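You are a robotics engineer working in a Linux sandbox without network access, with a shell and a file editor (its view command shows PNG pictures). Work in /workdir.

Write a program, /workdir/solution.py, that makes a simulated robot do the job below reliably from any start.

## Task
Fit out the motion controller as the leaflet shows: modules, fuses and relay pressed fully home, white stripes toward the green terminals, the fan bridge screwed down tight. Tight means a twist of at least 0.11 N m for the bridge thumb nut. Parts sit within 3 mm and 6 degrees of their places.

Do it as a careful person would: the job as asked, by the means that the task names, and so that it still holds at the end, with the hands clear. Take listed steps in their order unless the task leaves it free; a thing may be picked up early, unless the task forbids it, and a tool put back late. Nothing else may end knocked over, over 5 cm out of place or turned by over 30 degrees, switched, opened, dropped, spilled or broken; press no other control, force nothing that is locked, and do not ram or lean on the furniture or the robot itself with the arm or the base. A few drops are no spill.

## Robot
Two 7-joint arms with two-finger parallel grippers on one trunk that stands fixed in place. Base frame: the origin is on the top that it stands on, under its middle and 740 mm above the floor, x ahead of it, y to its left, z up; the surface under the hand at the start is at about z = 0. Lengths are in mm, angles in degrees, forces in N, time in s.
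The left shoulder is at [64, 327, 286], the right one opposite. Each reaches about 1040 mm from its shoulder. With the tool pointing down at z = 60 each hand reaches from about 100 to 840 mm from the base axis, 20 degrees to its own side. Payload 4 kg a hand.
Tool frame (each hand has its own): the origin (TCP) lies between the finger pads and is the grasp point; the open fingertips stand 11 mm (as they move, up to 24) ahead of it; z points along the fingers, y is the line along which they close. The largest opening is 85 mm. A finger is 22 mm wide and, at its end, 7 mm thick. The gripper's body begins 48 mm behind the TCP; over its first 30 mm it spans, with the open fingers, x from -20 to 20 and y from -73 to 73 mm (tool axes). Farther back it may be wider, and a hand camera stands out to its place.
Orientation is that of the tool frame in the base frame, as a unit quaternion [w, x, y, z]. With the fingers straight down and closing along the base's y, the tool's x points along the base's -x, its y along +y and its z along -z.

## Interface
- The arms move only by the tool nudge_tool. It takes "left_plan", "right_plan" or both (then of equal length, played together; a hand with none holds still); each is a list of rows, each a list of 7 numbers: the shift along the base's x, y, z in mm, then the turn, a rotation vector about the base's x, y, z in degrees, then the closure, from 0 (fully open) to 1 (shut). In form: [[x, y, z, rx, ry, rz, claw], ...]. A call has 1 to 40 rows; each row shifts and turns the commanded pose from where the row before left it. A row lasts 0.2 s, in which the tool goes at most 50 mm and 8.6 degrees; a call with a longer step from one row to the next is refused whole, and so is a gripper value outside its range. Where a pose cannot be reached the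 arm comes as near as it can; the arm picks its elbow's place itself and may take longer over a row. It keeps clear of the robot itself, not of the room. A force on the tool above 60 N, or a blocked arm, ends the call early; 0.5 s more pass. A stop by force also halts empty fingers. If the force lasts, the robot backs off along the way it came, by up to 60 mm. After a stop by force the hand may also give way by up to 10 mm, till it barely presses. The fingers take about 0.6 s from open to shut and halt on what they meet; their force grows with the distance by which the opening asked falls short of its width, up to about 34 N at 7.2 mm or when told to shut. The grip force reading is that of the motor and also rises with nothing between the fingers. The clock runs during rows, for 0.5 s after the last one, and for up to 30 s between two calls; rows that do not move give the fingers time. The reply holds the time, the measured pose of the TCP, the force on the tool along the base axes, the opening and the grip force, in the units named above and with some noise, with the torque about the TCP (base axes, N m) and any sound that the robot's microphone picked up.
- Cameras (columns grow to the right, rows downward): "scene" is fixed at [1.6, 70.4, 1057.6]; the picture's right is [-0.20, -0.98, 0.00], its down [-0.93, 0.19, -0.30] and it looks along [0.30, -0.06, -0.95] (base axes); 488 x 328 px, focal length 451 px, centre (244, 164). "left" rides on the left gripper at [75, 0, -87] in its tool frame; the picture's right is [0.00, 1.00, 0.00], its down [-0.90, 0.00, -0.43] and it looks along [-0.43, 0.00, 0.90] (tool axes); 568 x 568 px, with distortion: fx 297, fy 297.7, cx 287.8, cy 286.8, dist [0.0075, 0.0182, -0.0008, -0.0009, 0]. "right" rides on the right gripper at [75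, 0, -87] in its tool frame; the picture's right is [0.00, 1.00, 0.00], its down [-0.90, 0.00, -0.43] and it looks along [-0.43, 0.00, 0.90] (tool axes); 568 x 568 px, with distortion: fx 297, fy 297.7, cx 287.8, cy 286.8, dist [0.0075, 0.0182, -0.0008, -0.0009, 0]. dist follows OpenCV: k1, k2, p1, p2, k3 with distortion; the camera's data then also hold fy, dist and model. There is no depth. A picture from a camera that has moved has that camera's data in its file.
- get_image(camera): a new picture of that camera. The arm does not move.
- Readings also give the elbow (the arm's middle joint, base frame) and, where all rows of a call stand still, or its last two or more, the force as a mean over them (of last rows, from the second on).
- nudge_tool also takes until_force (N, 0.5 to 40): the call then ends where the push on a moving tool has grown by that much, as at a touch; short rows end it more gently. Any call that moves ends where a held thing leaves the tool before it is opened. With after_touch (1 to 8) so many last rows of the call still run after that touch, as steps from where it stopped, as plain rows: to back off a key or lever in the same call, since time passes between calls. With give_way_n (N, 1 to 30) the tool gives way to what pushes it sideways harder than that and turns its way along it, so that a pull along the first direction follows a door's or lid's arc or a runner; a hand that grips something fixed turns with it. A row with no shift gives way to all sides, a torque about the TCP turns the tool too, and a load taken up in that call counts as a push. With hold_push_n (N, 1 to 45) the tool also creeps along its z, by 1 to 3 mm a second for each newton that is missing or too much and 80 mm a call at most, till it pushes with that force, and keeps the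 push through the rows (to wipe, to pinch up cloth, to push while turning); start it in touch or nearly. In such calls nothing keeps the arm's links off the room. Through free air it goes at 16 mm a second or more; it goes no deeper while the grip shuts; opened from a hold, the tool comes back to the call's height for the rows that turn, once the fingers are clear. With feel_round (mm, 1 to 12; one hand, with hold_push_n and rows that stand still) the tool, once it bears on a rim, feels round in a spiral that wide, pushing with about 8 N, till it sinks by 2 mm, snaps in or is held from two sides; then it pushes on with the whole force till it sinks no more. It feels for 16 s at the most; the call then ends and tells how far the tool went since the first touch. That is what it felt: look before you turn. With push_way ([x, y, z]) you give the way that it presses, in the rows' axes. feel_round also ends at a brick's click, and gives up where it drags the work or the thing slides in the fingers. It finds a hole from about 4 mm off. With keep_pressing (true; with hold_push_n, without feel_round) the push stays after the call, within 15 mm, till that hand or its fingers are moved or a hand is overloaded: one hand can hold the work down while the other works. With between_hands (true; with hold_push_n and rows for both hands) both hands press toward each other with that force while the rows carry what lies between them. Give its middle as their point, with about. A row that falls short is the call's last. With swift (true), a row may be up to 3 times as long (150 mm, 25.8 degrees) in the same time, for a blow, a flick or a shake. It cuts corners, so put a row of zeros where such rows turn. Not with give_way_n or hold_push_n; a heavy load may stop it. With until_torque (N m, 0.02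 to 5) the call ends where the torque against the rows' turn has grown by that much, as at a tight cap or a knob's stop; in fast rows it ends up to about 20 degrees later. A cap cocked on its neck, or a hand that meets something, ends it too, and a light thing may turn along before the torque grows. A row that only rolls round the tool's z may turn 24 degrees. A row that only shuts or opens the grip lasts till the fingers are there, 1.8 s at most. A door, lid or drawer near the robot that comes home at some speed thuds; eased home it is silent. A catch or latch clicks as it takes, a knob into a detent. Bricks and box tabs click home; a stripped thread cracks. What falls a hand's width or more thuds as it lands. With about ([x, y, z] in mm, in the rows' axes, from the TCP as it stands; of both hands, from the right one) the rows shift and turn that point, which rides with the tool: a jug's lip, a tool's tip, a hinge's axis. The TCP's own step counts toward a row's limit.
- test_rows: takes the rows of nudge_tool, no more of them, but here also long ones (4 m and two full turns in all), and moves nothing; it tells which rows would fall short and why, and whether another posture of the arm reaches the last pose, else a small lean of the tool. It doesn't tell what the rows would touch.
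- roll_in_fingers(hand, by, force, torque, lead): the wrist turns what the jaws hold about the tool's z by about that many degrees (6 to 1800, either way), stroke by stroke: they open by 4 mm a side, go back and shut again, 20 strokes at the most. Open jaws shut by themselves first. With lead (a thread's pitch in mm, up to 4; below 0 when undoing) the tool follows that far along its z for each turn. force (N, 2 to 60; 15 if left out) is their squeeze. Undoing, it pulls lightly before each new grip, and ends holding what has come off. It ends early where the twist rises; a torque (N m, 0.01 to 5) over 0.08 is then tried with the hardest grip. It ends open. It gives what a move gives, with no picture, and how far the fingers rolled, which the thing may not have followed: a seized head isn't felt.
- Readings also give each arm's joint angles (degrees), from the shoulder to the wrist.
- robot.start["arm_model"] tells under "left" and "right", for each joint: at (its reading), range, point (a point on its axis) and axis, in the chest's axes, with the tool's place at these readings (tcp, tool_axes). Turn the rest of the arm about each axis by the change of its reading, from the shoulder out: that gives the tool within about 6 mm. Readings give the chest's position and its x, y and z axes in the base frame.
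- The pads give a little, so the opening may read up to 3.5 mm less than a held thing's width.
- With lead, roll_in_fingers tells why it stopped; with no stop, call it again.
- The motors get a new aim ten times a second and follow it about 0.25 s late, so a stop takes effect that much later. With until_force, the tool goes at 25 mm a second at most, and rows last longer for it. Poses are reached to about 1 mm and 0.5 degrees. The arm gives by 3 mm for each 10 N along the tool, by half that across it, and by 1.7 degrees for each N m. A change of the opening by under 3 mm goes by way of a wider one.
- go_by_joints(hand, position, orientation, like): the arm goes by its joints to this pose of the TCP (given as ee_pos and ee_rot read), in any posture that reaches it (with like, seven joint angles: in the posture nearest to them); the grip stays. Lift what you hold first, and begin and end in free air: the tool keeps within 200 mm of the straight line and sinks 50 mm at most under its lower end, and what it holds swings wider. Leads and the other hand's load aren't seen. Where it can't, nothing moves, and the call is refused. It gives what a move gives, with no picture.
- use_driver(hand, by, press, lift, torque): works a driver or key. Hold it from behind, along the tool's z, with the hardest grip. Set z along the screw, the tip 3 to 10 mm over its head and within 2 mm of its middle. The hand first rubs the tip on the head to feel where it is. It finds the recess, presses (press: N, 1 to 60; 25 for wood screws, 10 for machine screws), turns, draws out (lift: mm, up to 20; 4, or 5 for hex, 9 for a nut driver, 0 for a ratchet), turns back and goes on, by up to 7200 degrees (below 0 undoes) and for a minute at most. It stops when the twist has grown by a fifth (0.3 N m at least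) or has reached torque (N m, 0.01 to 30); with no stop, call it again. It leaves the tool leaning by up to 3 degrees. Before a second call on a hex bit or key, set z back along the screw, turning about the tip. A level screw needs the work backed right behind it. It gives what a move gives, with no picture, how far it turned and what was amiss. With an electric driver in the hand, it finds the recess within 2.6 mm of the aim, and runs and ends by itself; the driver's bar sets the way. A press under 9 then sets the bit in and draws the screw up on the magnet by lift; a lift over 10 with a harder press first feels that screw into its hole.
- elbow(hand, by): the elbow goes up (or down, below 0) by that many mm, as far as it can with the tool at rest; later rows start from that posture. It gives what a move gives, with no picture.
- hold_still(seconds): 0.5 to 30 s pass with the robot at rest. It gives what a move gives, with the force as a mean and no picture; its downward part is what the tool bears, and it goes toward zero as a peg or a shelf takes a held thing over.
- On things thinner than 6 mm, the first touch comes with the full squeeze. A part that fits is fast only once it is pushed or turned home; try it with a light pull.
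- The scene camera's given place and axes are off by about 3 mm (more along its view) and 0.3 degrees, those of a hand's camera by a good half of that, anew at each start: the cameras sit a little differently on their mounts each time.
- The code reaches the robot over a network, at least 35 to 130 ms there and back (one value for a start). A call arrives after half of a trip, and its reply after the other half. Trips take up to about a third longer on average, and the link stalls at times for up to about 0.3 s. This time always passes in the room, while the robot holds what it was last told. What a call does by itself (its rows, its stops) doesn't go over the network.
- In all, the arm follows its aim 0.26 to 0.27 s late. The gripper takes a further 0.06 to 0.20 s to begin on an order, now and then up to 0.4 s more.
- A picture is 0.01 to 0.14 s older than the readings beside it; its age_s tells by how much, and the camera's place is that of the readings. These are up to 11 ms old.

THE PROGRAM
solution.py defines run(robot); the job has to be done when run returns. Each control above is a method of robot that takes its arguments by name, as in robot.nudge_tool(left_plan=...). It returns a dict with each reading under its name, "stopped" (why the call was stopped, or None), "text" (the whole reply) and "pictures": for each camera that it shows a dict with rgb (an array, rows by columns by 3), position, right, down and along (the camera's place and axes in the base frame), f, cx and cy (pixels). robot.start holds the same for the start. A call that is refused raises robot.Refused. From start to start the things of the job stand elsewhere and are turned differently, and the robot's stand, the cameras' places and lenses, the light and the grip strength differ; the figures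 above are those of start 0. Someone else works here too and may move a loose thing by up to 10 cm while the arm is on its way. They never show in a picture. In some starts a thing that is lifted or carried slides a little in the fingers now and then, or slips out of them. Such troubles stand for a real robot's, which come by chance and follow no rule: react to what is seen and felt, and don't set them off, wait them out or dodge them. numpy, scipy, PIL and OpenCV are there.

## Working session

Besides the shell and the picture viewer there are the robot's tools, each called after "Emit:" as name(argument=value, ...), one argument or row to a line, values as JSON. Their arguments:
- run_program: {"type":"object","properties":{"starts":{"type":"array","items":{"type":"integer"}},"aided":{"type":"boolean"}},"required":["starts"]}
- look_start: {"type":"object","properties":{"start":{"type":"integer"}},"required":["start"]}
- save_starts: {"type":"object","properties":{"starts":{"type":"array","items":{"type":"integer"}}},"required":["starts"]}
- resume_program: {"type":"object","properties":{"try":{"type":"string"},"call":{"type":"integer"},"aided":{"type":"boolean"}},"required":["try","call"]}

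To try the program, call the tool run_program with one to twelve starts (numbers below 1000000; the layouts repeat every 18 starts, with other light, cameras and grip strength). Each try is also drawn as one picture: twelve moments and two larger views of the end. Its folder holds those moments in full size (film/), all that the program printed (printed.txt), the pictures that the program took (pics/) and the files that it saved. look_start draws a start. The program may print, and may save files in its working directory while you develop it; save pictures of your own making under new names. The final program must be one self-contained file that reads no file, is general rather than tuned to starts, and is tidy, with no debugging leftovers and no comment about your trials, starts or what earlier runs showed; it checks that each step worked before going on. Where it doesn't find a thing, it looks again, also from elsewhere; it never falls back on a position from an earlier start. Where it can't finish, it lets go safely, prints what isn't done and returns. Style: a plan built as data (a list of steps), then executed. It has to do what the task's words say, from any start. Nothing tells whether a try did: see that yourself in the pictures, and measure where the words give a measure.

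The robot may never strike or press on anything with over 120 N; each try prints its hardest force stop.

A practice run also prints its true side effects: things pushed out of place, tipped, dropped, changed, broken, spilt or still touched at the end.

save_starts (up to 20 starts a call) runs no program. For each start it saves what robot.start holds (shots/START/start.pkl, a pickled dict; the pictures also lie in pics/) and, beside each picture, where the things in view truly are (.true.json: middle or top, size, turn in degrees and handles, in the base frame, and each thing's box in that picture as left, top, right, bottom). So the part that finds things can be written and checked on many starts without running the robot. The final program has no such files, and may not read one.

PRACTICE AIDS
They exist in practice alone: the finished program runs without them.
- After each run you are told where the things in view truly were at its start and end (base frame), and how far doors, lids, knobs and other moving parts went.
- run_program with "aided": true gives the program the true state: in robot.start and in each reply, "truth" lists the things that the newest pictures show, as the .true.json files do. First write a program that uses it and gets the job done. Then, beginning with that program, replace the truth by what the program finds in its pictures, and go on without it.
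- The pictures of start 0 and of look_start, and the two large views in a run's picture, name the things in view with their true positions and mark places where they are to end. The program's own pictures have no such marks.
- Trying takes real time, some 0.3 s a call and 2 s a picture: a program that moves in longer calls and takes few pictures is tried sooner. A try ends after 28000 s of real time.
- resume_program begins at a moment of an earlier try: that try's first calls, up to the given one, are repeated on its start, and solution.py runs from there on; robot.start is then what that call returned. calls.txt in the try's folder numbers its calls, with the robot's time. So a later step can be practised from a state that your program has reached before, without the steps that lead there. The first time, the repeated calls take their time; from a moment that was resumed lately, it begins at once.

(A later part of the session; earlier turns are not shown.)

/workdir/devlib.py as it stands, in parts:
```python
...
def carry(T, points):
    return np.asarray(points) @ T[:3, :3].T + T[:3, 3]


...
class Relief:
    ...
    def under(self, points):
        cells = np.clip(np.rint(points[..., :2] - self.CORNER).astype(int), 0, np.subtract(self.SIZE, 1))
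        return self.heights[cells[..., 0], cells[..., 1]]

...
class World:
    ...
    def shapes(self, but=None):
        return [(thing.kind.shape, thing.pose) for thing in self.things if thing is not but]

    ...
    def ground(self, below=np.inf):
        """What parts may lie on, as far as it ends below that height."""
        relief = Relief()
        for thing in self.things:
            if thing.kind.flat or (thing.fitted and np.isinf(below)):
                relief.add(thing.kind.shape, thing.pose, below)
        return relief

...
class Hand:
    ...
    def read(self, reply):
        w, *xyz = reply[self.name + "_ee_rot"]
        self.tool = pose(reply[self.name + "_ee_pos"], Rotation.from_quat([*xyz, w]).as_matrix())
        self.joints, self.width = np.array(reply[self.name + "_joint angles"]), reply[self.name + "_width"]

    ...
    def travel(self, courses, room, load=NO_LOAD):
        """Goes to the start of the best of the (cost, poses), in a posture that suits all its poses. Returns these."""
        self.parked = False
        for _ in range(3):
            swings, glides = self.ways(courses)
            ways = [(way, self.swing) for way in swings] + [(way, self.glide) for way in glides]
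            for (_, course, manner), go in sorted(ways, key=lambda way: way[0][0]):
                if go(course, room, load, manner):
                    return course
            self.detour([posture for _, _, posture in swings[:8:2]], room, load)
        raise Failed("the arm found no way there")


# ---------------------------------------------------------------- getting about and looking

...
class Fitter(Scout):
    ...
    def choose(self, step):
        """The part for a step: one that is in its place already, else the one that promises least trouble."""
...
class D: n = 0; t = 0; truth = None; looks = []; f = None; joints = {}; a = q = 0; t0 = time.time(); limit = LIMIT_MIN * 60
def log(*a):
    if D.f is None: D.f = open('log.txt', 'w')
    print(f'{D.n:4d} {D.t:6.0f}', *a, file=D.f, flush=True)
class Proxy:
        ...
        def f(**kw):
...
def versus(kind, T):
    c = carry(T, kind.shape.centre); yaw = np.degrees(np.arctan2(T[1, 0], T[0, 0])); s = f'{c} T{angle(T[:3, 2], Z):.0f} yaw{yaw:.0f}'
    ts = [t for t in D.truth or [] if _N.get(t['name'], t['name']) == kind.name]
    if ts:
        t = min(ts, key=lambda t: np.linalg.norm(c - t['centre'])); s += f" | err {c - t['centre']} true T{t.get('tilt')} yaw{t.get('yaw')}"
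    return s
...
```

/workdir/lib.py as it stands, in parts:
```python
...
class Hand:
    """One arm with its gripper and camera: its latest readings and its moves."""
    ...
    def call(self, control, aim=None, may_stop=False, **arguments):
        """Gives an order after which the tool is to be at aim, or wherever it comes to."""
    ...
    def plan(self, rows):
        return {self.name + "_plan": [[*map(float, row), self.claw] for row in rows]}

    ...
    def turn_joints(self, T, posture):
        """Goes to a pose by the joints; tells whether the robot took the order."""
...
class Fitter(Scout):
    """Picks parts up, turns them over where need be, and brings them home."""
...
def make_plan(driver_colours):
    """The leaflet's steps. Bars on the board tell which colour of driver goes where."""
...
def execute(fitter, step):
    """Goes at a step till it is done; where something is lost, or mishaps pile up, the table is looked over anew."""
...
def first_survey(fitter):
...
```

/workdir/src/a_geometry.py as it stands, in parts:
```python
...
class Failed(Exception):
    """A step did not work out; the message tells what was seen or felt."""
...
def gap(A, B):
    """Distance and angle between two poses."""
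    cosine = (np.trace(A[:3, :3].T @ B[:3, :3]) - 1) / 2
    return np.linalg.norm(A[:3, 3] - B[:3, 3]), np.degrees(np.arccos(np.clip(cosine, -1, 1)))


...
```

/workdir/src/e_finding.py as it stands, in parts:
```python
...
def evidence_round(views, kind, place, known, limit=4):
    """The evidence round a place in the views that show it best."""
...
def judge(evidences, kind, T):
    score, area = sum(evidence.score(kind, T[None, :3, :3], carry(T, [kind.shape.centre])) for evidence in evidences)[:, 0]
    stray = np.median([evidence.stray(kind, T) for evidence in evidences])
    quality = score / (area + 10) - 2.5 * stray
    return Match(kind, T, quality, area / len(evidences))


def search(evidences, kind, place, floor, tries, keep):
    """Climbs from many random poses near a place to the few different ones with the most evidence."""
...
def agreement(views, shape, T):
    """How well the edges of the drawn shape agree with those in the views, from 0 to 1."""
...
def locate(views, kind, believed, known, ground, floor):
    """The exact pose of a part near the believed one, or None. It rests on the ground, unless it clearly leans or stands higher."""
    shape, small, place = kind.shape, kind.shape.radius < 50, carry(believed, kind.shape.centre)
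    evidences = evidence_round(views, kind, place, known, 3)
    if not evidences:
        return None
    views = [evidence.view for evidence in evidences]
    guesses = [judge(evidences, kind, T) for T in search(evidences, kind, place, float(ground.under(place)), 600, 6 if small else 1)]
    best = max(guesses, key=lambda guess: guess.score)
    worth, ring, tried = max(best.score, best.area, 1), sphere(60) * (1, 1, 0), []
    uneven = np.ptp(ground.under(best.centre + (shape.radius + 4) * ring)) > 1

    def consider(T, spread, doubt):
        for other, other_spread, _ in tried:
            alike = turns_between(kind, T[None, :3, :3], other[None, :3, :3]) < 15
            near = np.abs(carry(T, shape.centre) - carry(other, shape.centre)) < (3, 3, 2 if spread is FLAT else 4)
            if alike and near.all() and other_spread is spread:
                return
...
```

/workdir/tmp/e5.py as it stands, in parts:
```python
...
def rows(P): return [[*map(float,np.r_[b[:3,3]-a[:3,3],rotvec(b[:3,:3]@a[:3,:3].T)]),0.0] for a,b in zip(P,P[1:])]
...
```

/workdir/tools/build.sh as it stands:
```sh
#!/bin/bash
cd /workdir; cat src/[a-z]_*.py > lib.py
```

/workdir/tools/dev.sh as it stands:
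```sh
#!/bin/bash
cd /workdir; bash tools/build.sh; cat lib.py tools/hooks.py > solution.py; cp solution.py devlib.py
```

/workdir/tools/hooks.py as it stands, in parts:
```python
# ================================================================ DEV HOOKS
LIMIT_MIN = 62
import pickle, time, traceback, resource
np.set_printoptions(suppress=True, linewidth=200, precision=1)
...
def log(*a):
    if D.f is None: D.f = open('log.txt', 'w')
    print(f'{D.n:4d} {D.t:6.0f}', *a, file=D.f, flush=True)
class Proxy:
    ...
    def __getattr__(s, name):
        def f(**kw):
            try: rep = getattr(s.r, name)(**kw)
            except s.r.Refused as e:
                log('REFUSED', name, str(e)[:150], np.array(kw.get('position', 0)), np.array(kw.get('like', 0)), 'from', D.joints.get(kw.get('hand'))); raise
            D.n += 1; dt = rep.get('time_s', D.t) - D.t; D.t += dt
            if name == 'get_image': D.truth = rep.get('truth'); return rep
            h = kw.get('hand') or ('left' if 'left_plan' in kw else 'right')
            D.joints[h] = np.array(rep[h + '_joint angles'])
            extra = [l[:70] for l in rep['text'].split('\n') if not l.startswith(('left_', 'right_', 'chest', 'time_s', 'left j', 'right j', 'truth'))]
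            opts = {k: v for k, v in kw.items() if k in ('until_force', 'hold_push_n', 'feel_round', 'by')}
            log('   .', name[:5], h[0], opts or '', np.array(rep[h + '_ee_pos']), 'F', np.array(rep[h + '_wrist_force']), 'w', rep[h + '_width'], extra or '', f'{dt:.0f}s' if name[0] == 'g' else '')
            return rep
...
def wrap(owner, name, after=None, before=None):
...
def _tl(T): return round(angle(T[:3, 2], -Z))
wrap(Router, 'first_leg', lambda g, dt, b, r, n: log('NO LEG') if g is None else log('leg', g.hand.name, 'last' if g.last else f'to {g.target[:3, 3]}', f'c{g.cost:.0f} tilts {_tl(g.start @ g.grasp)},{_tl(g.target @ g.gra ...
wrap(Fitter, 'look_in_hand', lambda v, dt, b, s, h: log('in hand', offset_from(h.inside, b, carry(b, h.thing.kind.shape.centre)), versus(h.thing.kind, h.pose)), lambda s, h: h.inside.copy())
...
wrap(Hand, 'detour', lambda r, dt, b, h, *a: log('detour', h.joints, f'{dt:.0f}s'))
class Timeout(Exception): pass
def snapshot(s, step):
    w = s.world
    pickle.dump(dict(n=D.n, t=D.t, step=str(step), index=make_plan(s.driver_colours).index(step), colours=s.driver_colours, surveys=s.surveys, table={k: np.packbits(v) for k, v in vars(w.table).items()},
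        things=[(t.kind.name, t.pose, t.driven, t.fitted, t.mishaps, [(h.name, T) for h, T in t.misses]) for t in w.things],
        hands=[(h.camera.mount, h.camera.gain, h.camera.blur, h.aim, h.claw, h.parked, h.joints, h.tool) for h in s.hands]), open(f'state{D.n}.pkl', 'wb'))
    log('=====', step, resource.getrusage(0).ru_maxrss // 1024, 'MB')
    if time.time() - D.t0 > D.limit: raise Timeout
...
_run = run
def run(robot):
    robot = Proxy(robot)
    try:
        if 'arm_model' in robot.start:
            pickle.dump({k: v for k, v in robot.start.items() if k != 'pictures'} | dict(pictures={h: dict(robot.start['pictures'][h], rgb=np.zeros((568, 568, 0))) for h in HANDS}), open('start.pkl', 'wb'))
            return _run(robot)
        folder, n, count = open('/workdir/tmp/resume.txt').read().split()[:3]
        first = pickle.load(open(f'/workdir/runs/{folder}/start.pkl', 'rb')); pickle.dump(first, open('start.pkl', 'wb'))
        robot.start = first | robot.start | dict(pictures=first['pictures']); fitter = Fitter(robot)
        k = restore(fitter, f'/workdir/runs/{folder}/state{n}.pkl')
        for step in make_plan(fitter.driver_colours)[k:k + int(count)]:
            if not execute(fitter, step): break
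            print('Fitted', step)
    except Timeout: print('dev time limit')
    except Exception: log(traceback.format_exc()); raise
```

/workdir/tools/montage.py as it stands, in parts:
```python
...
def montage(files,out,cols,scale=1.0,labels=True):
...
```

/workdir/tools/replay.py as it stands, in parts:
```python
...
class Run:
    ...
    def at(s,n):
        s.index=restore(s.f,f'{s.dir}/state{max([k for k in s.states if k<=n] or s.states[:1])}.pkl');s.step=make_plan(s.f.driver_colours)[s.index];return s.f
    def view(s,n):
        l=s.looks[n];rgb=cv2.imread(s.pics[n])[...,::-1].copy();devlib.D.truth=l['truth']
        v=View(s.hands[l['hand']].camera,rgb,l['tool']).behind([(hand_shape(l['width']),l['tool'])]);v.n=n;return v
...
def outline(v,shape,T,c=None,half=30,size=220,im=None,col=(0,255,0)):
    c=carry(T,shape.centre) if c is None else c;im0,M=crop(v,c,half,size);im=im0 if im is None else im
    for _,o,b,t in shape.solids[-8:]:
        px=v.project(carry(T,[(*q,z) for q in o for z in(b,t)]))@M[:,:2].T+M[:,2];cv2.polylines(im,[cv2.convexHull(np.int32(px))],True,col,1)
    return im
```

View /workdir/tmp/m.png

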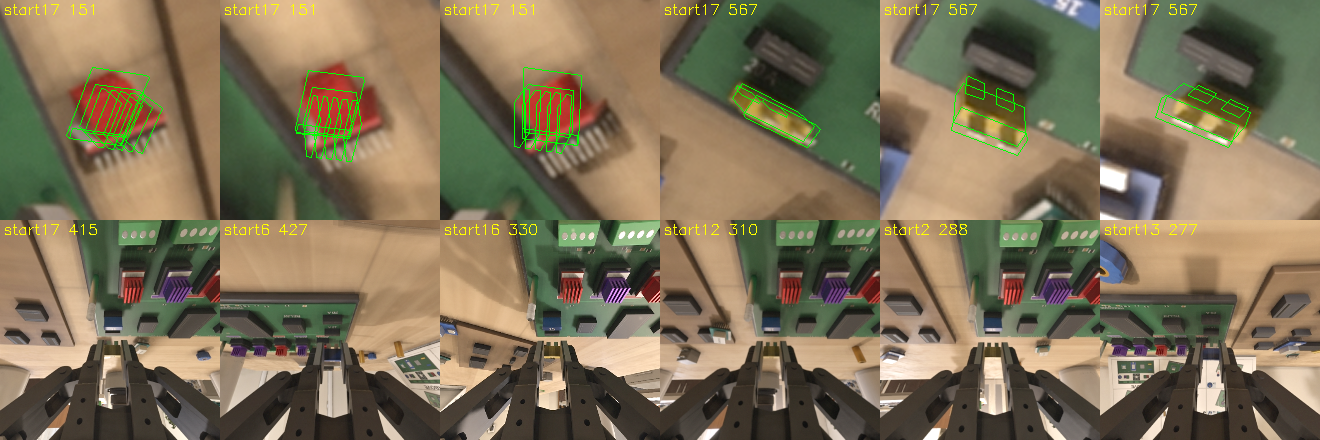

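```bash
cd /workdir; python - <<'EOF'
exec(open('tmp/ed.py').read()) if False else None
open('tmp/ed.py','w').write('''def sub(p,old,new,count=1):
    s=open('/workdir/src/'+p).read();assert s.count(old)>=1,(p,old);open('/workdir/src/'+p,'w').write(s.replace(old,new,count))
def between(p,a,b,new):
    s=open('/workdir/src/'+p).read();i=s.index(a);j=s.index(b,i) if b else len(s);open('/workdir/src/'+p,'w').write(s[:i]+new+s[j:])
''')
exec(open('tmp/ed.py').read())
between('e_finding.py','    evidences = evidence_round(views, kind, place, known, 3)\n    if not evidences:','    worth, ring, tried','''    for _ in range(3):
        evidences = evidence_round(views, kind, place, known, 3)
        if not evidences:
            return None
        guesses = [judge(evidences, kind, T) for T in search(evidences, kind, place, float(ground.under(place)), 600, 6 if small else 1)]
        best = max(guesses, key=lambda guess: guess.score)
        moved, place = np.linalg.norm(best.centre - place), best.centre
        if moved < 5 or best.quality < 0:
            break
    views = [evidence.view for evidence in evidences]
''')
EOF
bash tools/dev.sh; cat > tmp/t35.py <<'EOF'
import sys;sys.path.insert(0,'tools')
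from replay import *
import devlib
ims=[];labs=[]
def relocate(run,n,verbose,half=30):
    r=Run(run);f=r.at(n);ks=[k for k in sorted(r.looks) if k<=n][-3:];vs=[r.view(k) for k in ks];t=f.choose(r.step);k=t.kind
    L=[l for l in open(r.dir+'/log.txt') if ' locate ' in l and int(l.split()[0])==n]
    om=devlib.mismatches;first=[1]
    def mm(views,shape,poses):
        x=om(views,shape,poses)
        if verbose and first and first.pop():
            ev=evidence_round(views,k,carry(poses[np.argmin(x)],shape.centre),f.world.shapes(t),3)
            for T,e in zip(poses,x): m=judge(ev,k,T);print('   ',versus(k,T).split(' true')[0],'%.2f'%e,'q%.2f s%.0f a%.2f'%(m.quality,m.score,agreement(views,shape,T)))
        return x
    devlib.mismatches=mm;print('believed',t.centre)
    ok=f.relocate(vs,t);devlib.mismatches=om;print(run,n,ok,versus(t.kind,t.pose),'q%.1f a%.2f'%(D.q,D.a))
    for v in vs: ims.append(outline(v,t.kind.shape,t.pose,half=t.kind.shape.radius*1.7));labs.append(f'{run[4:]} {n}')
for a in sys.argv[2:]:
    run,n=a.split(':');relocate(run,int(n),int(sys.argv[1]))
montage(ims,'tmp/m.png',6,1,labs)
EOF
OMP_NUM_THREADS=1 python tmp/t35.py 1 014_start17:151 014_start17:567
```

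```text
believed [322.66  65.49  11.05]
    [323.67  61.78   8.6 ] T0 yaw42 | err [-34.33  -8.22   0.6 ] 2.69 q-2.38 s-899 a0.21
    [358.5   69.69   7.39] T97 yaw-2 | err [ 0.5  -0.31 -0.61] 1.01 q2.05 s917 a0.85
    [358.67  69.65   7.1 ] T97 yaw-2 | err [ 0.67 -0.35 -0.9 ] 1.01 q2.05 s916 a0.85
    [358.77  69.64   7.26] T100 yaw-9 | err [ 0.77 -0.36 -0.74] 1.00 q1.98 s844 a0.84
    [358.51  69.77   7.39] T97 yaw179 | err [ 0.51 -0.23 -0.61] 1.10 q1.84 s812 a0.73
    [358.58  69.75   7.27] T97 yaw179 | err [ 0.58 -0.25 -0.73] 1.10 q1.84 s810 a0.72
    [358.72  69.63   7.44] T100 yaw169 | err [ 0.72 -0.37 -0.56] 1.09 q1.84 s811 a0.73
    [357.28  69.9    9.56] T108 yaw87 | err [-0.72 -0.1   1.56] 1.32 q1.67 s646 a0.61
    [358.24  69.64   8.12] T108 yaw87 | err [ 0.24 -0.36  0.12] 1.29 q1.75 s676 a0.63
    [358.06  69.17   7.7 ] T104 yaw85 | err [ 0.06 -0.83 -0.3 ] 1.26 q1.80 s694 a0.68
    [358.56  69.49  10.34] T107 yaw68 | err [ 0.56 -0.51  2.34] 1.39 q1.45 s630 a0.56
    [357.09  66.81   7.39] T97 yaw104 | err [-0.91 -3.19 -0.61] 1.44 q1.03 s436 a0.43
    [357.33  66.81   7.09] T97 yaw104 | err [-0.67 -3.19 -0.91] 1.44 q1.04 s440 a0.43
    [357.52  67.56   7.06] T87 yaw-87 | err [-0.48 -2.44 -0.94] 1.41 q1.25 s549 a0.44
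    [357.44  70.3    9.52] T108 yaw-91 | err [-0.56  0.3   1.52] 1.33 q1.46 s554 a0.59
    [358.56  69.9    8.64] T108 yaw-92 | err [ 0.56 -0.1   0.64] 1.32 q1.55 s605 a0.63
    [358.07  69.96   8.39] T101 yaw-92 | err [ 0.07 -0.04  0.39] 1.29 q1.62 s611 a0.67
    [355.93  69.5    7.39] T97 yaw-177 | err [-2.07 -0.5  -0.61] 1.76 q-0.89 s-398 a0.32
    [358.89  68.79   1.38] T97 yaw-177 | err [ 0.89 -1.21 -6.62] 1.71 q-0.94 s-423 a0.43
    [358.95  68.97   2.77] T68 yaw1 | err [ 0.95 -1.03 -5.23] 1.65 q-0.27 s-113 a0.31
    [355.93  69.57   7.39] T97 yaw5 | err [-2.07 -0.43 -0.61] 1.75 q-1.04 s-458 a0.34
    [358.61  68.85   1.74] T97 yaw4 | err [ 0.61 -1.15 -6.26] 1.70 q-1.03 s-453 a0.42
    [359.05  68.98   2.82] T69 yaw-179 | err [ 1.05 -1.02 -5.18] 1.66 q-0.35 s-151 a0.32
    [323.24  62.76  11.05] T0 yaw42 | err [-34.76  -7.24   3.05] 2.73 q-2.46 s-928 a0.21
    [323.67  61.78   8.6 ] T0 yaw42 | err [-34.33  -8.22   0.6 ] 2.69 q-2.38 s-899 a0.21
    [324.05  61.85   8.49] T3 yaw43 | err [-33.95  -8.15   0.49] 2.68 q-2.37 s-889 a0.21
014_start17 151 True [358.42  69.68   7.39] T97 yaw-2 | err [ 0.42 -0.32 -0.61] true T98 yaw-1.0 q2.1 a0.00
believed [294.57  31.15  30.25]
    [294.72  32.31  29.65] T0 yaw85 | err [13.72  7.31  7.65] 1.31 q-1.31 s-299 a0.50
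    [280.83  25.41  21.75] T0 yaw-86 | err [-0.17  0.41 -0.25] 1.22 q0.84 s183 a0.40
    [280.36  24.48  15.8 ] T0 yaw-86 | err [-0.64 -0.52 -6.2 ] 1.04 q1.84 s390 a0.68
    [280.    24.4   16.06] T6 yaw-85 | err [-1.   -0.6  -5.94] 1.06 q1.92 s442 a0.68
    [279.2   21.5   21.01] T89 yaw91 | err [-1.8  -3.5  -0.99] 1.32 q0.86 s212 a0.31
    [279.77  21.98  15.43] T89 yaw93 | err [-1.23 -3.02 -6.57] 1.16 q1.32 s306 a0.57
    [279.46  21.77  18.13] T74 yaw129 | err [-1.54 -3.23 -3.87] 1.14 q1.87 s364 a0.62
    [279.9   24.46  21.75] T180 yaw-85 | err [-1.1  -0.54 -0.25] 1.00 q1.52 s356 a0.77
    [279.03  24.25  20.42] T180 yaw-85 | err [-1.97 -0.75 -1.58] 1.03 q1.49 s349 a0.72
    [279.1   24.3   21.61] T173 yaw-86 | err [-1.9  -0.7  -0.39] 1.04 q1.50 s316 a0.77
    [280.17  25.23  15.32] T0 yaw-88 | err [-0.83  0.23 -6.68] 1.07 q1.82 s380 a0.65
    [278.42  26.43  13.72] T42 yaw-103 | err [-2.58  1.43 -8.28] 1.18 q1.48 s308 a0.52
    [280.67  29.37  21.01] T89 yaw-85 | err [-0.33  4.37 -0.99] 1.24 q0.91 s197 a0.41
    [280.09  29.64  16.53] T89 yaw-88 | err [-0.91  4.64 -5.47] 1.14 q0.97 s207 a0.69
    [280.97  29.13  22.06] T102 yaw136 | err [-0.03  4.13  0.06] 1.13 q1.56 s288 a0.69
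    [274.09  23.86   2.53] T87 yaw89 | err [ -6.91  -1.14 -19.47] 1.30 q-2.04 s-108 a0.48
    [274.13  24.01  12.53] T87 yaw92 | err [-6.87 -0.99 -9.47] 1.28 q0.22 s72 a0.35
    [273.79  22.23   6.42] T87 yaw94 | err [ -7.21  -2.77 -15.58] 1.30 q-0.15 s-44 a0.44
    [274.36  24.96  12.06] T49 yaw89 | err [-6.64 -0.04 -9.94] 1.14 q1.07 s226 a0.62
    [278.81  24.08  11.1 ] T180 yaw-86 | err [ -2.19  -0.92 -10.9 ] 1.17 q0.21 s32 a0.67
    [278.86  24.31  14.14] T166 yaw-86 | err [-2.14 -0.69 -7.86] 1.18 q0.53 s99 a0.57
    [294.55  31.36  21.75] T0 yaw90 | err [13.55  6.36 -0.25] 1.38 q-2.81 s-579 a0.52
    [294.81  32.51  30.25] T0 yaw85 | err [13.81  7.51  8.25] 1.32 q-1.24 s-284 a0.48
    [295.34  32.26  30.42] T6 yaw87 | err [14.34  7.26  8.42] 1.30 q-1.25 s-304 a0.49
014_start17 567 True [280.34  24.33  21.75] T180 yaw-86 | err [-0.66 -0.67 -0.25] true T180 yaw-87.0 q1.4 a0.00
```

```bash
cd /workdir; python - <<'EOF'
s=open('tools/hooks.py').read()
s=s.replace("LIMIT_MIN = 62\n","LIMIT_MIN, STEPS, DROPS = eval(open('/workdir/tmp/dev.txt').read())\n")
s=s.replace("""            return _run(robot)
""","""            if STEPS is None: return _run(robot)
            fitter = Fitter(robot); first_survey(fitter); plan = make_plan(fitter.driver_colours)
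            for k in STEPS:
                if not execute(fitter, plan[k]): break
                print('Fitted', plan[k])
            return
""")
s=s.replace("class Timeout(Exception): pass","""_nudge, _dice = Hand.nudge, np.random.default_rng()
def _dropping(s, rows, aim=None, **o):
    if s.claw == 1 and len(rows) > 3 and not any(o.values()) and _dice.random() < DROPS * len(rows) / 30:
        k = _dice.integers(2, len(rows)); plan = s.plan(rows[:k]); plan[s.name + '_plan'][-1][6] = 0.3; log('INJECTED DROP')
        s.call(s.robot.nudge_tool, None, **plan); s.turn_joints(s.tool, s.joints); raise Failed('it slipped out of the fingers (injected)')
    return _nudge(s, rows, aim, **o)
Hand.nudge = _dropping
wrap(Hand, 'glide', lambda r, dt, b, h, c, room, load, way: log('glide', bool(r), way, np.array(gap(h.tool, c[0])), h.joints))
wrap(Hand, 'swing', lambda r, dt, b, h, *a: r and log('swing', 'LOADED' * (h.claw == 1), h.joints))
class Timeout(Exception): pass""")
s=s.replace("            D.n += 1; dt =","            if name == 'test_rows': D.n += 1; 'short' in rep['text'] and log('short', rep['text'][-150:]); return rep\n            D.n += 1; dt =")
s=s.replace("f'c{g.cost:.0f} tilts","f'c{g.cost:.0f}+{g.whole_cost - g.cost:.0f} tilts")
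s=s.replace("print(f'{D.n:4d} {D.t:6.0f}', *a,","print(f'{D.n:4d} {D.t:6.0f}', *a,")
s=s.replace("log('=====', step, resource.getrusage(0).ru_maxrss // 1024, 'MB')","log('=====', step, resource.getrusage(0).ru_maxrss // 1024, 'MB', f'real {time.time() - D.t0:.0f} cpu {time.process_time():.0f}')")
open('tools/hooks.py','w').write(s)
EOF
echo "32, [10,11,12,13,14], 0" > tmp/dev.txt; bash tools/dev.sh; head -5 runs/015_start4/calls.txt | cut -c1-150; grep -c . runs/015_start4/calls.txt; python -c "import solution"
```

```text
1 2.2 s go_by_joints
2 8.2 s go_by_joints
3 8.4 s test_rows
4 8.5 s test_rows
5 8.7 s test_rows
263
```

Emit:
run_program(
  starts=[2,6,9,16,0,13],
  aided=true,
)

```text
start 2: the program ran to its end; ended at 870 s after 290 calls; force stops 0; side effects: none; picture: runs/016_start2/film.png
truly, at the start (base frame, mm): motion controller middle [338.0, -150.0, 29.0], turned -90.0 degrees; brass spacer middle [130.0, -143.0, 15.0], turned 100.0 degrees; brass spacer middle [527.0, -393.0, 15.0], turned -109.0 degrees; fan bridge middle [387.0, -466.0, 18.0], turned 74.0 degrees; red driver module middle [289.0, 203.0, 11.0], turned 111.0 degrees; purple driver module middle [190.0, -232.0, 11.0], turned 124.0 degrees; red driver module middle [462.0, -242.0, 11.0], turned -113.0 degrees; purple driver module middle [245.0, -83.0, 11.0], turned -105.0 degrees; purple driver module middle [320.0, 50.0, 19.0], turned -22.0 degrees; blue fuse middle [434.0, -88.0, 3.0], turned -52.0 degrees; yellow fuse middle [224.0, 2.0, 3.0], turned -162.0 degrees; relay middle [475.0, 118.0, 12.0], turned 96.0 degrees; processor module middle [195.0, 128.0, 10.0], turned -143.0 degrees; radio module middle [227.0, -165.0, 10.0], turned 15.0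 degrees; bridge thumb nut middle [205.0, -312.0, 8.0], turned 140.0 degrees; bridge thumb nut middle [284.0, -526.0, 8.0], turned 172.0 degrees
truly, at the end (base frame, mm): motion controller middle [338.0, -149.0, 29.0], turned -89.0 degrees; brass spacer middle [365.0, -57.0, 27.0], turned 113.0 degrees; brass spacer middle [367.0, -241.0, 27.0], turned -97.0 degrees; fan bridge middle [366.0, -149.0, 49.0], turned 91.0 degrees; red driver module middle [289.0, 203.0, 11.0], turned 111.0 degrees; purple driver module middle [190.0, -232.0, 11.0], turned 124.0 degrees; red driver module middle [462.0, -242.0, 11.0], turned -113.0 degrees; purple driver module middle [245.0, -83.0, 11.0], turned -105.0 degrees; purple driver module middle [320.0, 50.0, 19.0], turned -22.0 degrees; blue fuse middle [434.0, -88.0, 3.0], turned -52.0 degrees; yellow fuse middle [224.0, 2.0, 3.0], turned -162.0 degrees; relay middle [475.0, 118.0, 12.0], turned 96.0 degrees; processor module middle [195.0, 128.0, 10.0], turned -143.0 degrees; radio module middle [227.0, -165.0, 10.0], turned 15.0 degrees; bridge thumb nut middle [367.0, -241.0, 54.0], turned -30.0 degrees; bridge thumb nut middle [365.0, -57.0, 54.0], turned -84.0 degrees
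Fitted spacer (first stud)
Fitted spacer (second stud)
Fitted fan bridge (both studs)
Fitted thumb nut (first stud)
Fitted thumb nut (second stud)

start 6: the program ran to its end; ended at 895 s after 295 calls; force stops 0; side effects: none; picture: runs/016_start6/film.png
truly, at the start (base frame, mm): motion controller middle [255.0, -138.0, 29.0], turned -174.0 degrees; brass spacer middle [421.0, -260.0, 15.0], turned 106.0 degrees; brass spacer middle [470.0, -188.0, 15.0], turned -128.0 degrees; fan bridge middle [348.0, -415.0, 24.0], turned 0.0 degrees; red driver module middle [218.0, 174.0, 11.0], turned 143.0 degrees; purple driver module middle [465.0, -12.0, 10.0], turned 173.0 degrees; red driver module middle [200.0, -277.0, 11.0], turned -93.0 degrees; purple driver module middle [445.0, -42.0, 11.0], turned -51.0 degrees; purple driver module middle [312.0, -6.0, 19.0], turned -5.0 degrees; blue fuse middle [182.0, 105.0, 3.0], turned 46.0 degrees; yellow fuse middle [384.0, 103.0, 21.0], turned 87.0 degrees; relay middle [364.0, 157.0, 23.0], turned -84.0 degrees; processor module middle [208.0, -6.0, 10.0], turned 108.0 degrees; radio module middle [171.0, 59.0, 10.0], turned -30.0 degrees; bridge thumb nut middle [361.0, -539.0, 8.0], turned -80.0 degrees; bridge thumb nut middle [457.0, -279.0, 8.0], turned -94.0 degrees
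truly, at the end (base frame, mm): motion controller middle [255.0, -138.0, 29.0], turned -174.0 degrees; brass spacer middle [166.0, -175.0, 27.0], turned 71.0 degrees; brass spacer middle [349.0, -157.0, 27.0], turned -54.0 degrees; fan bridge middle [257.0, -166.0, 49.0], turned 6.0 degrees; red driver module middle [218.0, 174.0, 11.0], turned 143.0 degrees; purple driver module middle [465.0, -12.0, 10.0], turned 173.0 degrees; red driver module middle [200.0, -277.0, 11.0], turned -93.0 degrees; purple driver module middle [445.0, -42.0, 11.0], turned -51.0 degrees; purple driver module middle [312.0, -6.0, 19.0], turned -5.0 degrees; blue fuse middle [182.0, 105.0, 3.0], turned 46.0 degrees; relay middle [364.0, 157.0, 23.0], turned -84.0 degrees; processor module middle [208.0, -6.0, 10.0], turned 108.0 degrees; radio module middle [171.0, 59.0, 10.0], turned -30.0 degrees; bridge thumb nut middle [166.0, -175.0, 54.0], turned -157.0 degrees; bridge thumb nut middle [349.0, -157.0, 54.0], turned -24.0 degrees; fan parts board middle [348.0, -375.0, 10.0], turned -90.0 degrees
Fitted spacer (first stud)
Fitted spacer (second stud)
Fitted fan bridge (both studs)
Fitted thumb nut (first stud)
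Fitted thumb nut (second stud)

start 9: the program ran to its end; ended at 927 s after 323 calls; force stops 0; side effects: none; picture: runs/016_start9/film.png
truly, at the start (base frame, mm): motion controller middle [370.0, -185.0, 29.0], turned -180.0 degrees; fan bridge middle [353.0, -467.0, 15.0], turned 94.0 degrees; red driver module middle [458.0, 65.0, 11.0], turned 69.0 degrees; purple driver module middle [209.0, -96.0, 11.0], turned -59.0 degrees; red driver module middle [461.0, 1.0, 11.0], turned -62.0 degrees; purple driver module middle [258.0, 258.0, 8.0], turned 110.0 degrees; purple driver module middle [250.0, 148.0, 19.0], turned 153.0 degrees; blue fuse middle [475.0, 165.0, 3.0], turned -9.0 degrees; yellow fuse middle [413.0, -31.0, 3.0], turned -139.0 degrees; relay middle [371.0, 142.0, 24.0], turned 94.0 degrees; processor module middle [198.0, 105.0, 10.0], turned -51.0 degrees; radio module middle [280.0, 223.0, 10.0], turned 91.0 degrees; bridge thumb nut middle [200.0, -367.0, 8.0], turned -52.0 degrees; bridge thumb nut middle [449.0, -437.0, 16.0], turned 95.0 degrees; controller leaflet middle [633.0, -119.0, 133.0], turned -90.0 degrees; fan parts board middle [348.0, -375.0, 10.0], turned -90.0 degrees
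truly, at the end (base frame, mm): motion controller middle [368.0, -183.0, 29.0], turned -179.0 degrees; brass spacer middle [461.0, -210.0, 27.0], turned -176.0 degrees; brass spacer middle [276.0, -212.0, 27.0], turned 130.0 degrees; fan bridge middle [369.0, -211.0, 49.0], turned -179.0 degrees; red driver module middle [458.0, 65.0, 11.0], turned 69.0 degrees; purple driver module middle [209.0, -96.0, 11.0], turned -59.0 degrees; red driver module middle [461.0, 1.0, 11.0], turned -62.0 degrees; purple driver module middle [258.0, 258.0, 8.0], turned 110.0 degrees; purple driver module middle [250.0, 148.0, 19.0], turned 153.0 degrees; blue fuse middle [475.0, 165.0, 3.0], turned -9.0 degrees; yellow fuse middle [413.0, -31.0, 3.0], turned -139.0 degrees; relay middle [371.0, 142.0, 24.0], turned 94.0 degrees; processor module middle [198.0, 105.0, 10.0], turned -51.0 degrees; radio module middle [280.0, 223.0, 10.0], turned 91.0 degrees; bridge thumb nut middle [277.0, -212.0, 54.0], turned -83.0 degrees; bridge thumb nut middle [461.0, -210.0, 54.0], turned 119.0 degrees
spacer (first stud): it slipped out of the fingers
Fitted spacer (first stud)
spacer (second stud): it is not seen to be home
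Fitted spacer (second stud)
Fitted fan bridge (both studs)
Fitted thumb nut (first stud)
Fitted thumb nut (second stud)

start 16: the program ran to its end; ended at 891 s after 433 calls; force stops 0; side effects: none; picture: runs/016_start16/film.png
truly, at the start (base frame, mm): motion controller middle [230.0, 97.0, 29.0], turned -148.0 degrees; brass spacer middle [391.0, -117.0, 23.0], turned -33.0 degrees; brass spacer middle [378.0, -6.0, 15.0], turned -99.0 degrees; fan bridge middle [328.0, -250.0, 8.0], turned -5.0 degrees; red driver module middle [266.0, 460.0, 11.0], turned 123.0 degrees; purple driver module middle [250.0, 401.0, 19.0], turned -5.0 degrees; red driver module middle [422.0, 152.0, 11.0], turned 120.0 degrees; purple driver module middle [353.0, 424.0, 19.0], turned 79.0 degrees; purple driver module middle [337.0, 499.0, 11.0], turned -93.0 degrees; blue fuse middle [377.0, 74.0, 3.0], turned 77.0 degrees; yellow fuse middle [300.0, 486.0, 3.0], turned 79.0 degrees; relay middle [150.0, 405.0, 12.0], turned -7.0 degrees; processor module middle [408.0, 256.0, 10.0], turned -80.0 degrees; radio module middle [412.0, 388.0, 10.0], turned -41.0 degrees; bridge thumb nut middle [153.0, -173.0, 8.0], turned -84.0 degrees; bridge thumb nut middle [106.0, -86.0, 8.0], turned -11.0 degrees
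truly, at the end (base frame, mm): motion controller middle [230.0, 98.0, 29.0], turned -148.0 degrees; fan bridge middle [245.0, 73.0, 50.0], turned 32.0 degrees; red driver module middle [266.0, 460.0, 11.0], turned 123.0 degrees; purple driver module middle [250.0, 401.0, 19.0], turned -5.0 degrees; red driver module middle [422.0, 152.0, 11.0], turned 120.0 degrees; blue fuse middle [377.0, 74.0, 3.0], turned 77.0 degrees; relay middle [150.0, 405.0, 12.0], turned -7.0 degrees; processor module middle [408.0, 256.0, 10.0], turned -80.0 degrees; radio module middle [412.0, 388.0, 10.0], turned -41.0 degrees; bridge thumb nut middle [153.0, -173.0, 8.0], turned -84.0 degrees; bridge thumb nut middle [106.0, -86.0, 8.0], turned -11.0 degrees; fan parts board middle [298.0, -125.0, 10.0], turned -90.0 degrees; module board middle [288.0, 340.0, 8.0], turned -90.0 degrees; controller leaflet middle [561.0, 220.0, 133.0], turned -90.0 degrees
Fitted spacer (first stud)
Fitted spacer (second stud)
Fitted fan bridge (both studs)
thumb nut (first stud): the arm found no way there
thumb nut (first stud): the arm found no way there
thumb nut (first stud): the arm found no way there
thumb nut (first stud): the arm found no way there
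thumb nut (first stud): the arm found no way there
thumb nut (first stud): the arm found no way there
thumb nut (first stud): the arm found no way there
thumb nut (first stud): the arm found no way there
thumb nut (first stud): the arm found no way there
thumb nut (first stud): the arm found no way there
thumb nut (first stud): the arm found no way there
thumb nut (first stud): the arm found no way there
thumb nut (first stud): the arm found no way there
thumb nut (first stud): the arm found no way there

start 0: the program ran to its end; ended at 840 s after 264 calls; force stops 0; side effects: none; picture: runs/016_start0/film.png
truly, at the start (base frame, mm): motion controller middle [303.0, 44.0, 29.0], turned -177.0 degrees; brass spacer middle [466.0, 53.0, 15.0], turned -88.0 degrees; brass spacer middle [418.0, -168.0, 23.0], turned -166.0 degrees; fan bridge middle [388.0, -303.0, 12.0], turned -148.0 degrees; red driver module middle [347.0, 171.0, 11.0], turned -174.0 degrees; purple driver module middle [445.0, 103.0, 11.0], turned -149.0 degrees; red driver module middle [459.0, 173.0, 11.0], turned -95.0 degrees; purple driver module middle [178.0, 371.0, 11.0], turned 111.0 degrees; purple driver module middle [466.0, 14.0, 11.0], turned 164.0 degrees; blue fuse middle [366.0, 246.0, 11.0], turned -56.0 degrees; yellow fuse middle [410.0, 435.0, 3.0], turned 139.0 degrees; relay middle [227.0, 429.0, 15.0], turned -58.0 degrees; processor module middle [467.0, 271.0, 10.0], turned 165.0 degrees; radio module middle [237.0, 145.0, 10.0], turned 73.0 degrees; bridge thumb nut middle [201.0, -78.0, 8.0], turned 173.0 degrees; bridge thumb nut middle [333.0, -81.0, 10.0], turned -20.0 degrees
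truly, at the end (base frame, mm): motion controller middle [303.0, 42.0, 29.0], turned -177.0 degrees; brass spacer middle [397.0, 19.0, 27.0], turned -31.0 degrees; brass spacer middle [213.0, 9.0, 27.0], turned 161.0 degrees; fan bridge middle [304.0, 14.0, 49.0], turned 3.0 degrees; red driver module middle [347.0, 171.0, 11.0], turned -174.0 degrees; purple driver module middle [445.0, 103.0, 11.0], turned -149.0 degrees; red driver module middle [459.0, 173.0, 11.0], turned -95.0 degrees; purple driver module middle [178.0, 371.0, 11.0], turned 111.0 degrees; purple driver module middle [466.0, 14.0, 11.0], turned 164.0 degrees; blue fuse middle [366.0, 246.0, 11.0], turned -56.0 degrees; yellow fuse middle [410.0, 435.0, 3.0], turned 139.0 degrees; relay middle [227.0, 429.0, 15.0], turned -58.0 degrees; processor module middle [467.0, 271.0, 10.0], turned 165.0 degrees; radio module middle [237.0, 145.0, 10.0], turned 73.0 degrees; bridge thumb nut middle [396.0, 18.0, 54.0], turned 142.0 degrees; bridge thumb nut middle [213.0, 9.0, 54.0], turned -34.0 degrees
Fitted spacer (first stud)
Fitted spacer (second stud)
Fitted fan bridge (both studs)
Fitted thumb nut (first stud)
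Fitted thumb nut (second stud)

start 13: the program ran to its end; ended at 778 s after 242 calls; force stops 0; side effects: none; picture: runs/016_start13/film.png
truly, at the start (base frame, mm): motion controller middle [338.0, 69.0, 29.0], turned -90.0 degrees; brass spacer middle [492.0, -240.0, 15.0], turned -18.0 degrees; brass spacer middle [244.0, -44.0, 15.0], turned -153.0 degrees; fan bridge middle [292.0, -350.0, 17.0], turned -64.0 degrees; red driver module middle [481.0, 299.0, 11.0], turned -97.0 degrees; purple driver module middle [306.0, 310.0, 19.0], turned -85.0 degrees; red driver module middle [268.0, 433.0, 11.0], turned -107.0 degrees; purple driver module middle [447.0, 48.0, 11.0], turned 121.0 degrees; purple driver module middle [219.0, 352.0, 11.0], turned -115.0 degrees; blue fuse middle [419.0, 428.0, 3.0], turned 65.0 degrees; yellow fuse middle [461.0, 398.0, 3.0], turned 152.0 degrees; relay middle [345.0, 444.0, 15.0], turned -136.0 degrees; processor module middle [382.0, 279.0, 18.0], turned -92.0 degrees; radio module middle [477.0, 349.0, 10.0], turned 20.0 degrees; bridge thumb nut middle [224.0, 39.0, 8.0], turned -136.0 degrees; bridge thumb nut middle [236.0, 82.0, 8.0], turned -81.0 degrees
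truly, at the end (base frame, mm): motion controller middle [337.0, 68.0, 29.0], turned -90.0 degrees; brass spacer middle [365.0, -24.0, 27.0], turned 3.0 degrees; brass spacer middle [366.0, 160.0, 27.0], turned -160.0 degrees; fan bridge middle [365.0, 67.0, 49.0], turned 90.0 degrees; red driver module middle [481.0, 299.0, 11.0], turned -97.0 degrees; purple driver module middle [306.0, 310.0, 19.0], turned -85.0 degrees; red driver module middle [268.0, 433.0, 11.0], turned -107.0 degrees; purple driver module middle [447.0, 48.0, 11.0], turned 121.0 degrees; purple driver module middle [219.0, 352.0, 11.0], turned -115.0 degrees; blue fuse middle [419.0, 428.0, 3.0], turned 65.0 degrees; yellow fuse middle [461.0, 398.0, 3.0], turned 152.0 degrees; relay middle [345.0, 444.0, 15.0], turned -136.0 degrees; processor module middle [382.0, 279.0, 18.0], turned -92.0 degrees; radio module middle [477.0, 349.0, 10.0], turned 20.0 degrees; bridge thumb nut middle [365.0, -24.0, 54.0], turned 90.0 degrees; bridge thumb nut middle [366.0, 160.0, 54.0], turned 124.0 degrees
Fitted spacer (first stud)
Fitted spacer (second stud)
Fitted fan bridge (both studs)
Fitted thumb nut (first stud)
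Fitted thumb nut (second stud)
```

```bash
cd /workdir && ls && ls src tools && wc -l src/*.py && cat tmp/dev.txt && ls runs | tail -20
```

```text
__pycache__
devlib.py
lib.py
pics
runs
shots
solution.py
src
start0
tmp
tools
src:
a_geometry.py
b_arms.py
c_shapes.py
d_vision.py
e_finding.py
f_world.py
g_routes.py
h_hands.py
i_looking.py
j_handling.py
k_plan.py

tools:
__pycache__
ba.py
build.sh
data.py
dev.py
dev.sh
hooks.py
kin.py
montage.py
replay.py
   106 src/a_geometry.py
   164 src/b_arms.py
   240 src/c_shapes.py
   247 src/d_vision.py
   343 src/e_finding.py
   116 src/f_world.py
   207 src/g_routes.py
   170 src/h_hands.py
   147 src/i_looking.py
   215 src/j_handling.py
    93 src/k_plan.py
  2048 total
32, [10,11,12,13,14], 0
013_start4
014_start1
014_start10
014_start12
014_start13
014_start14
014_start16
014_start17
014_start2
014_start3
014_start6
014_start8
014_start9
015_start4
016_start0
016_start13
016_start16
016_start2
016_start6
016_start9
```

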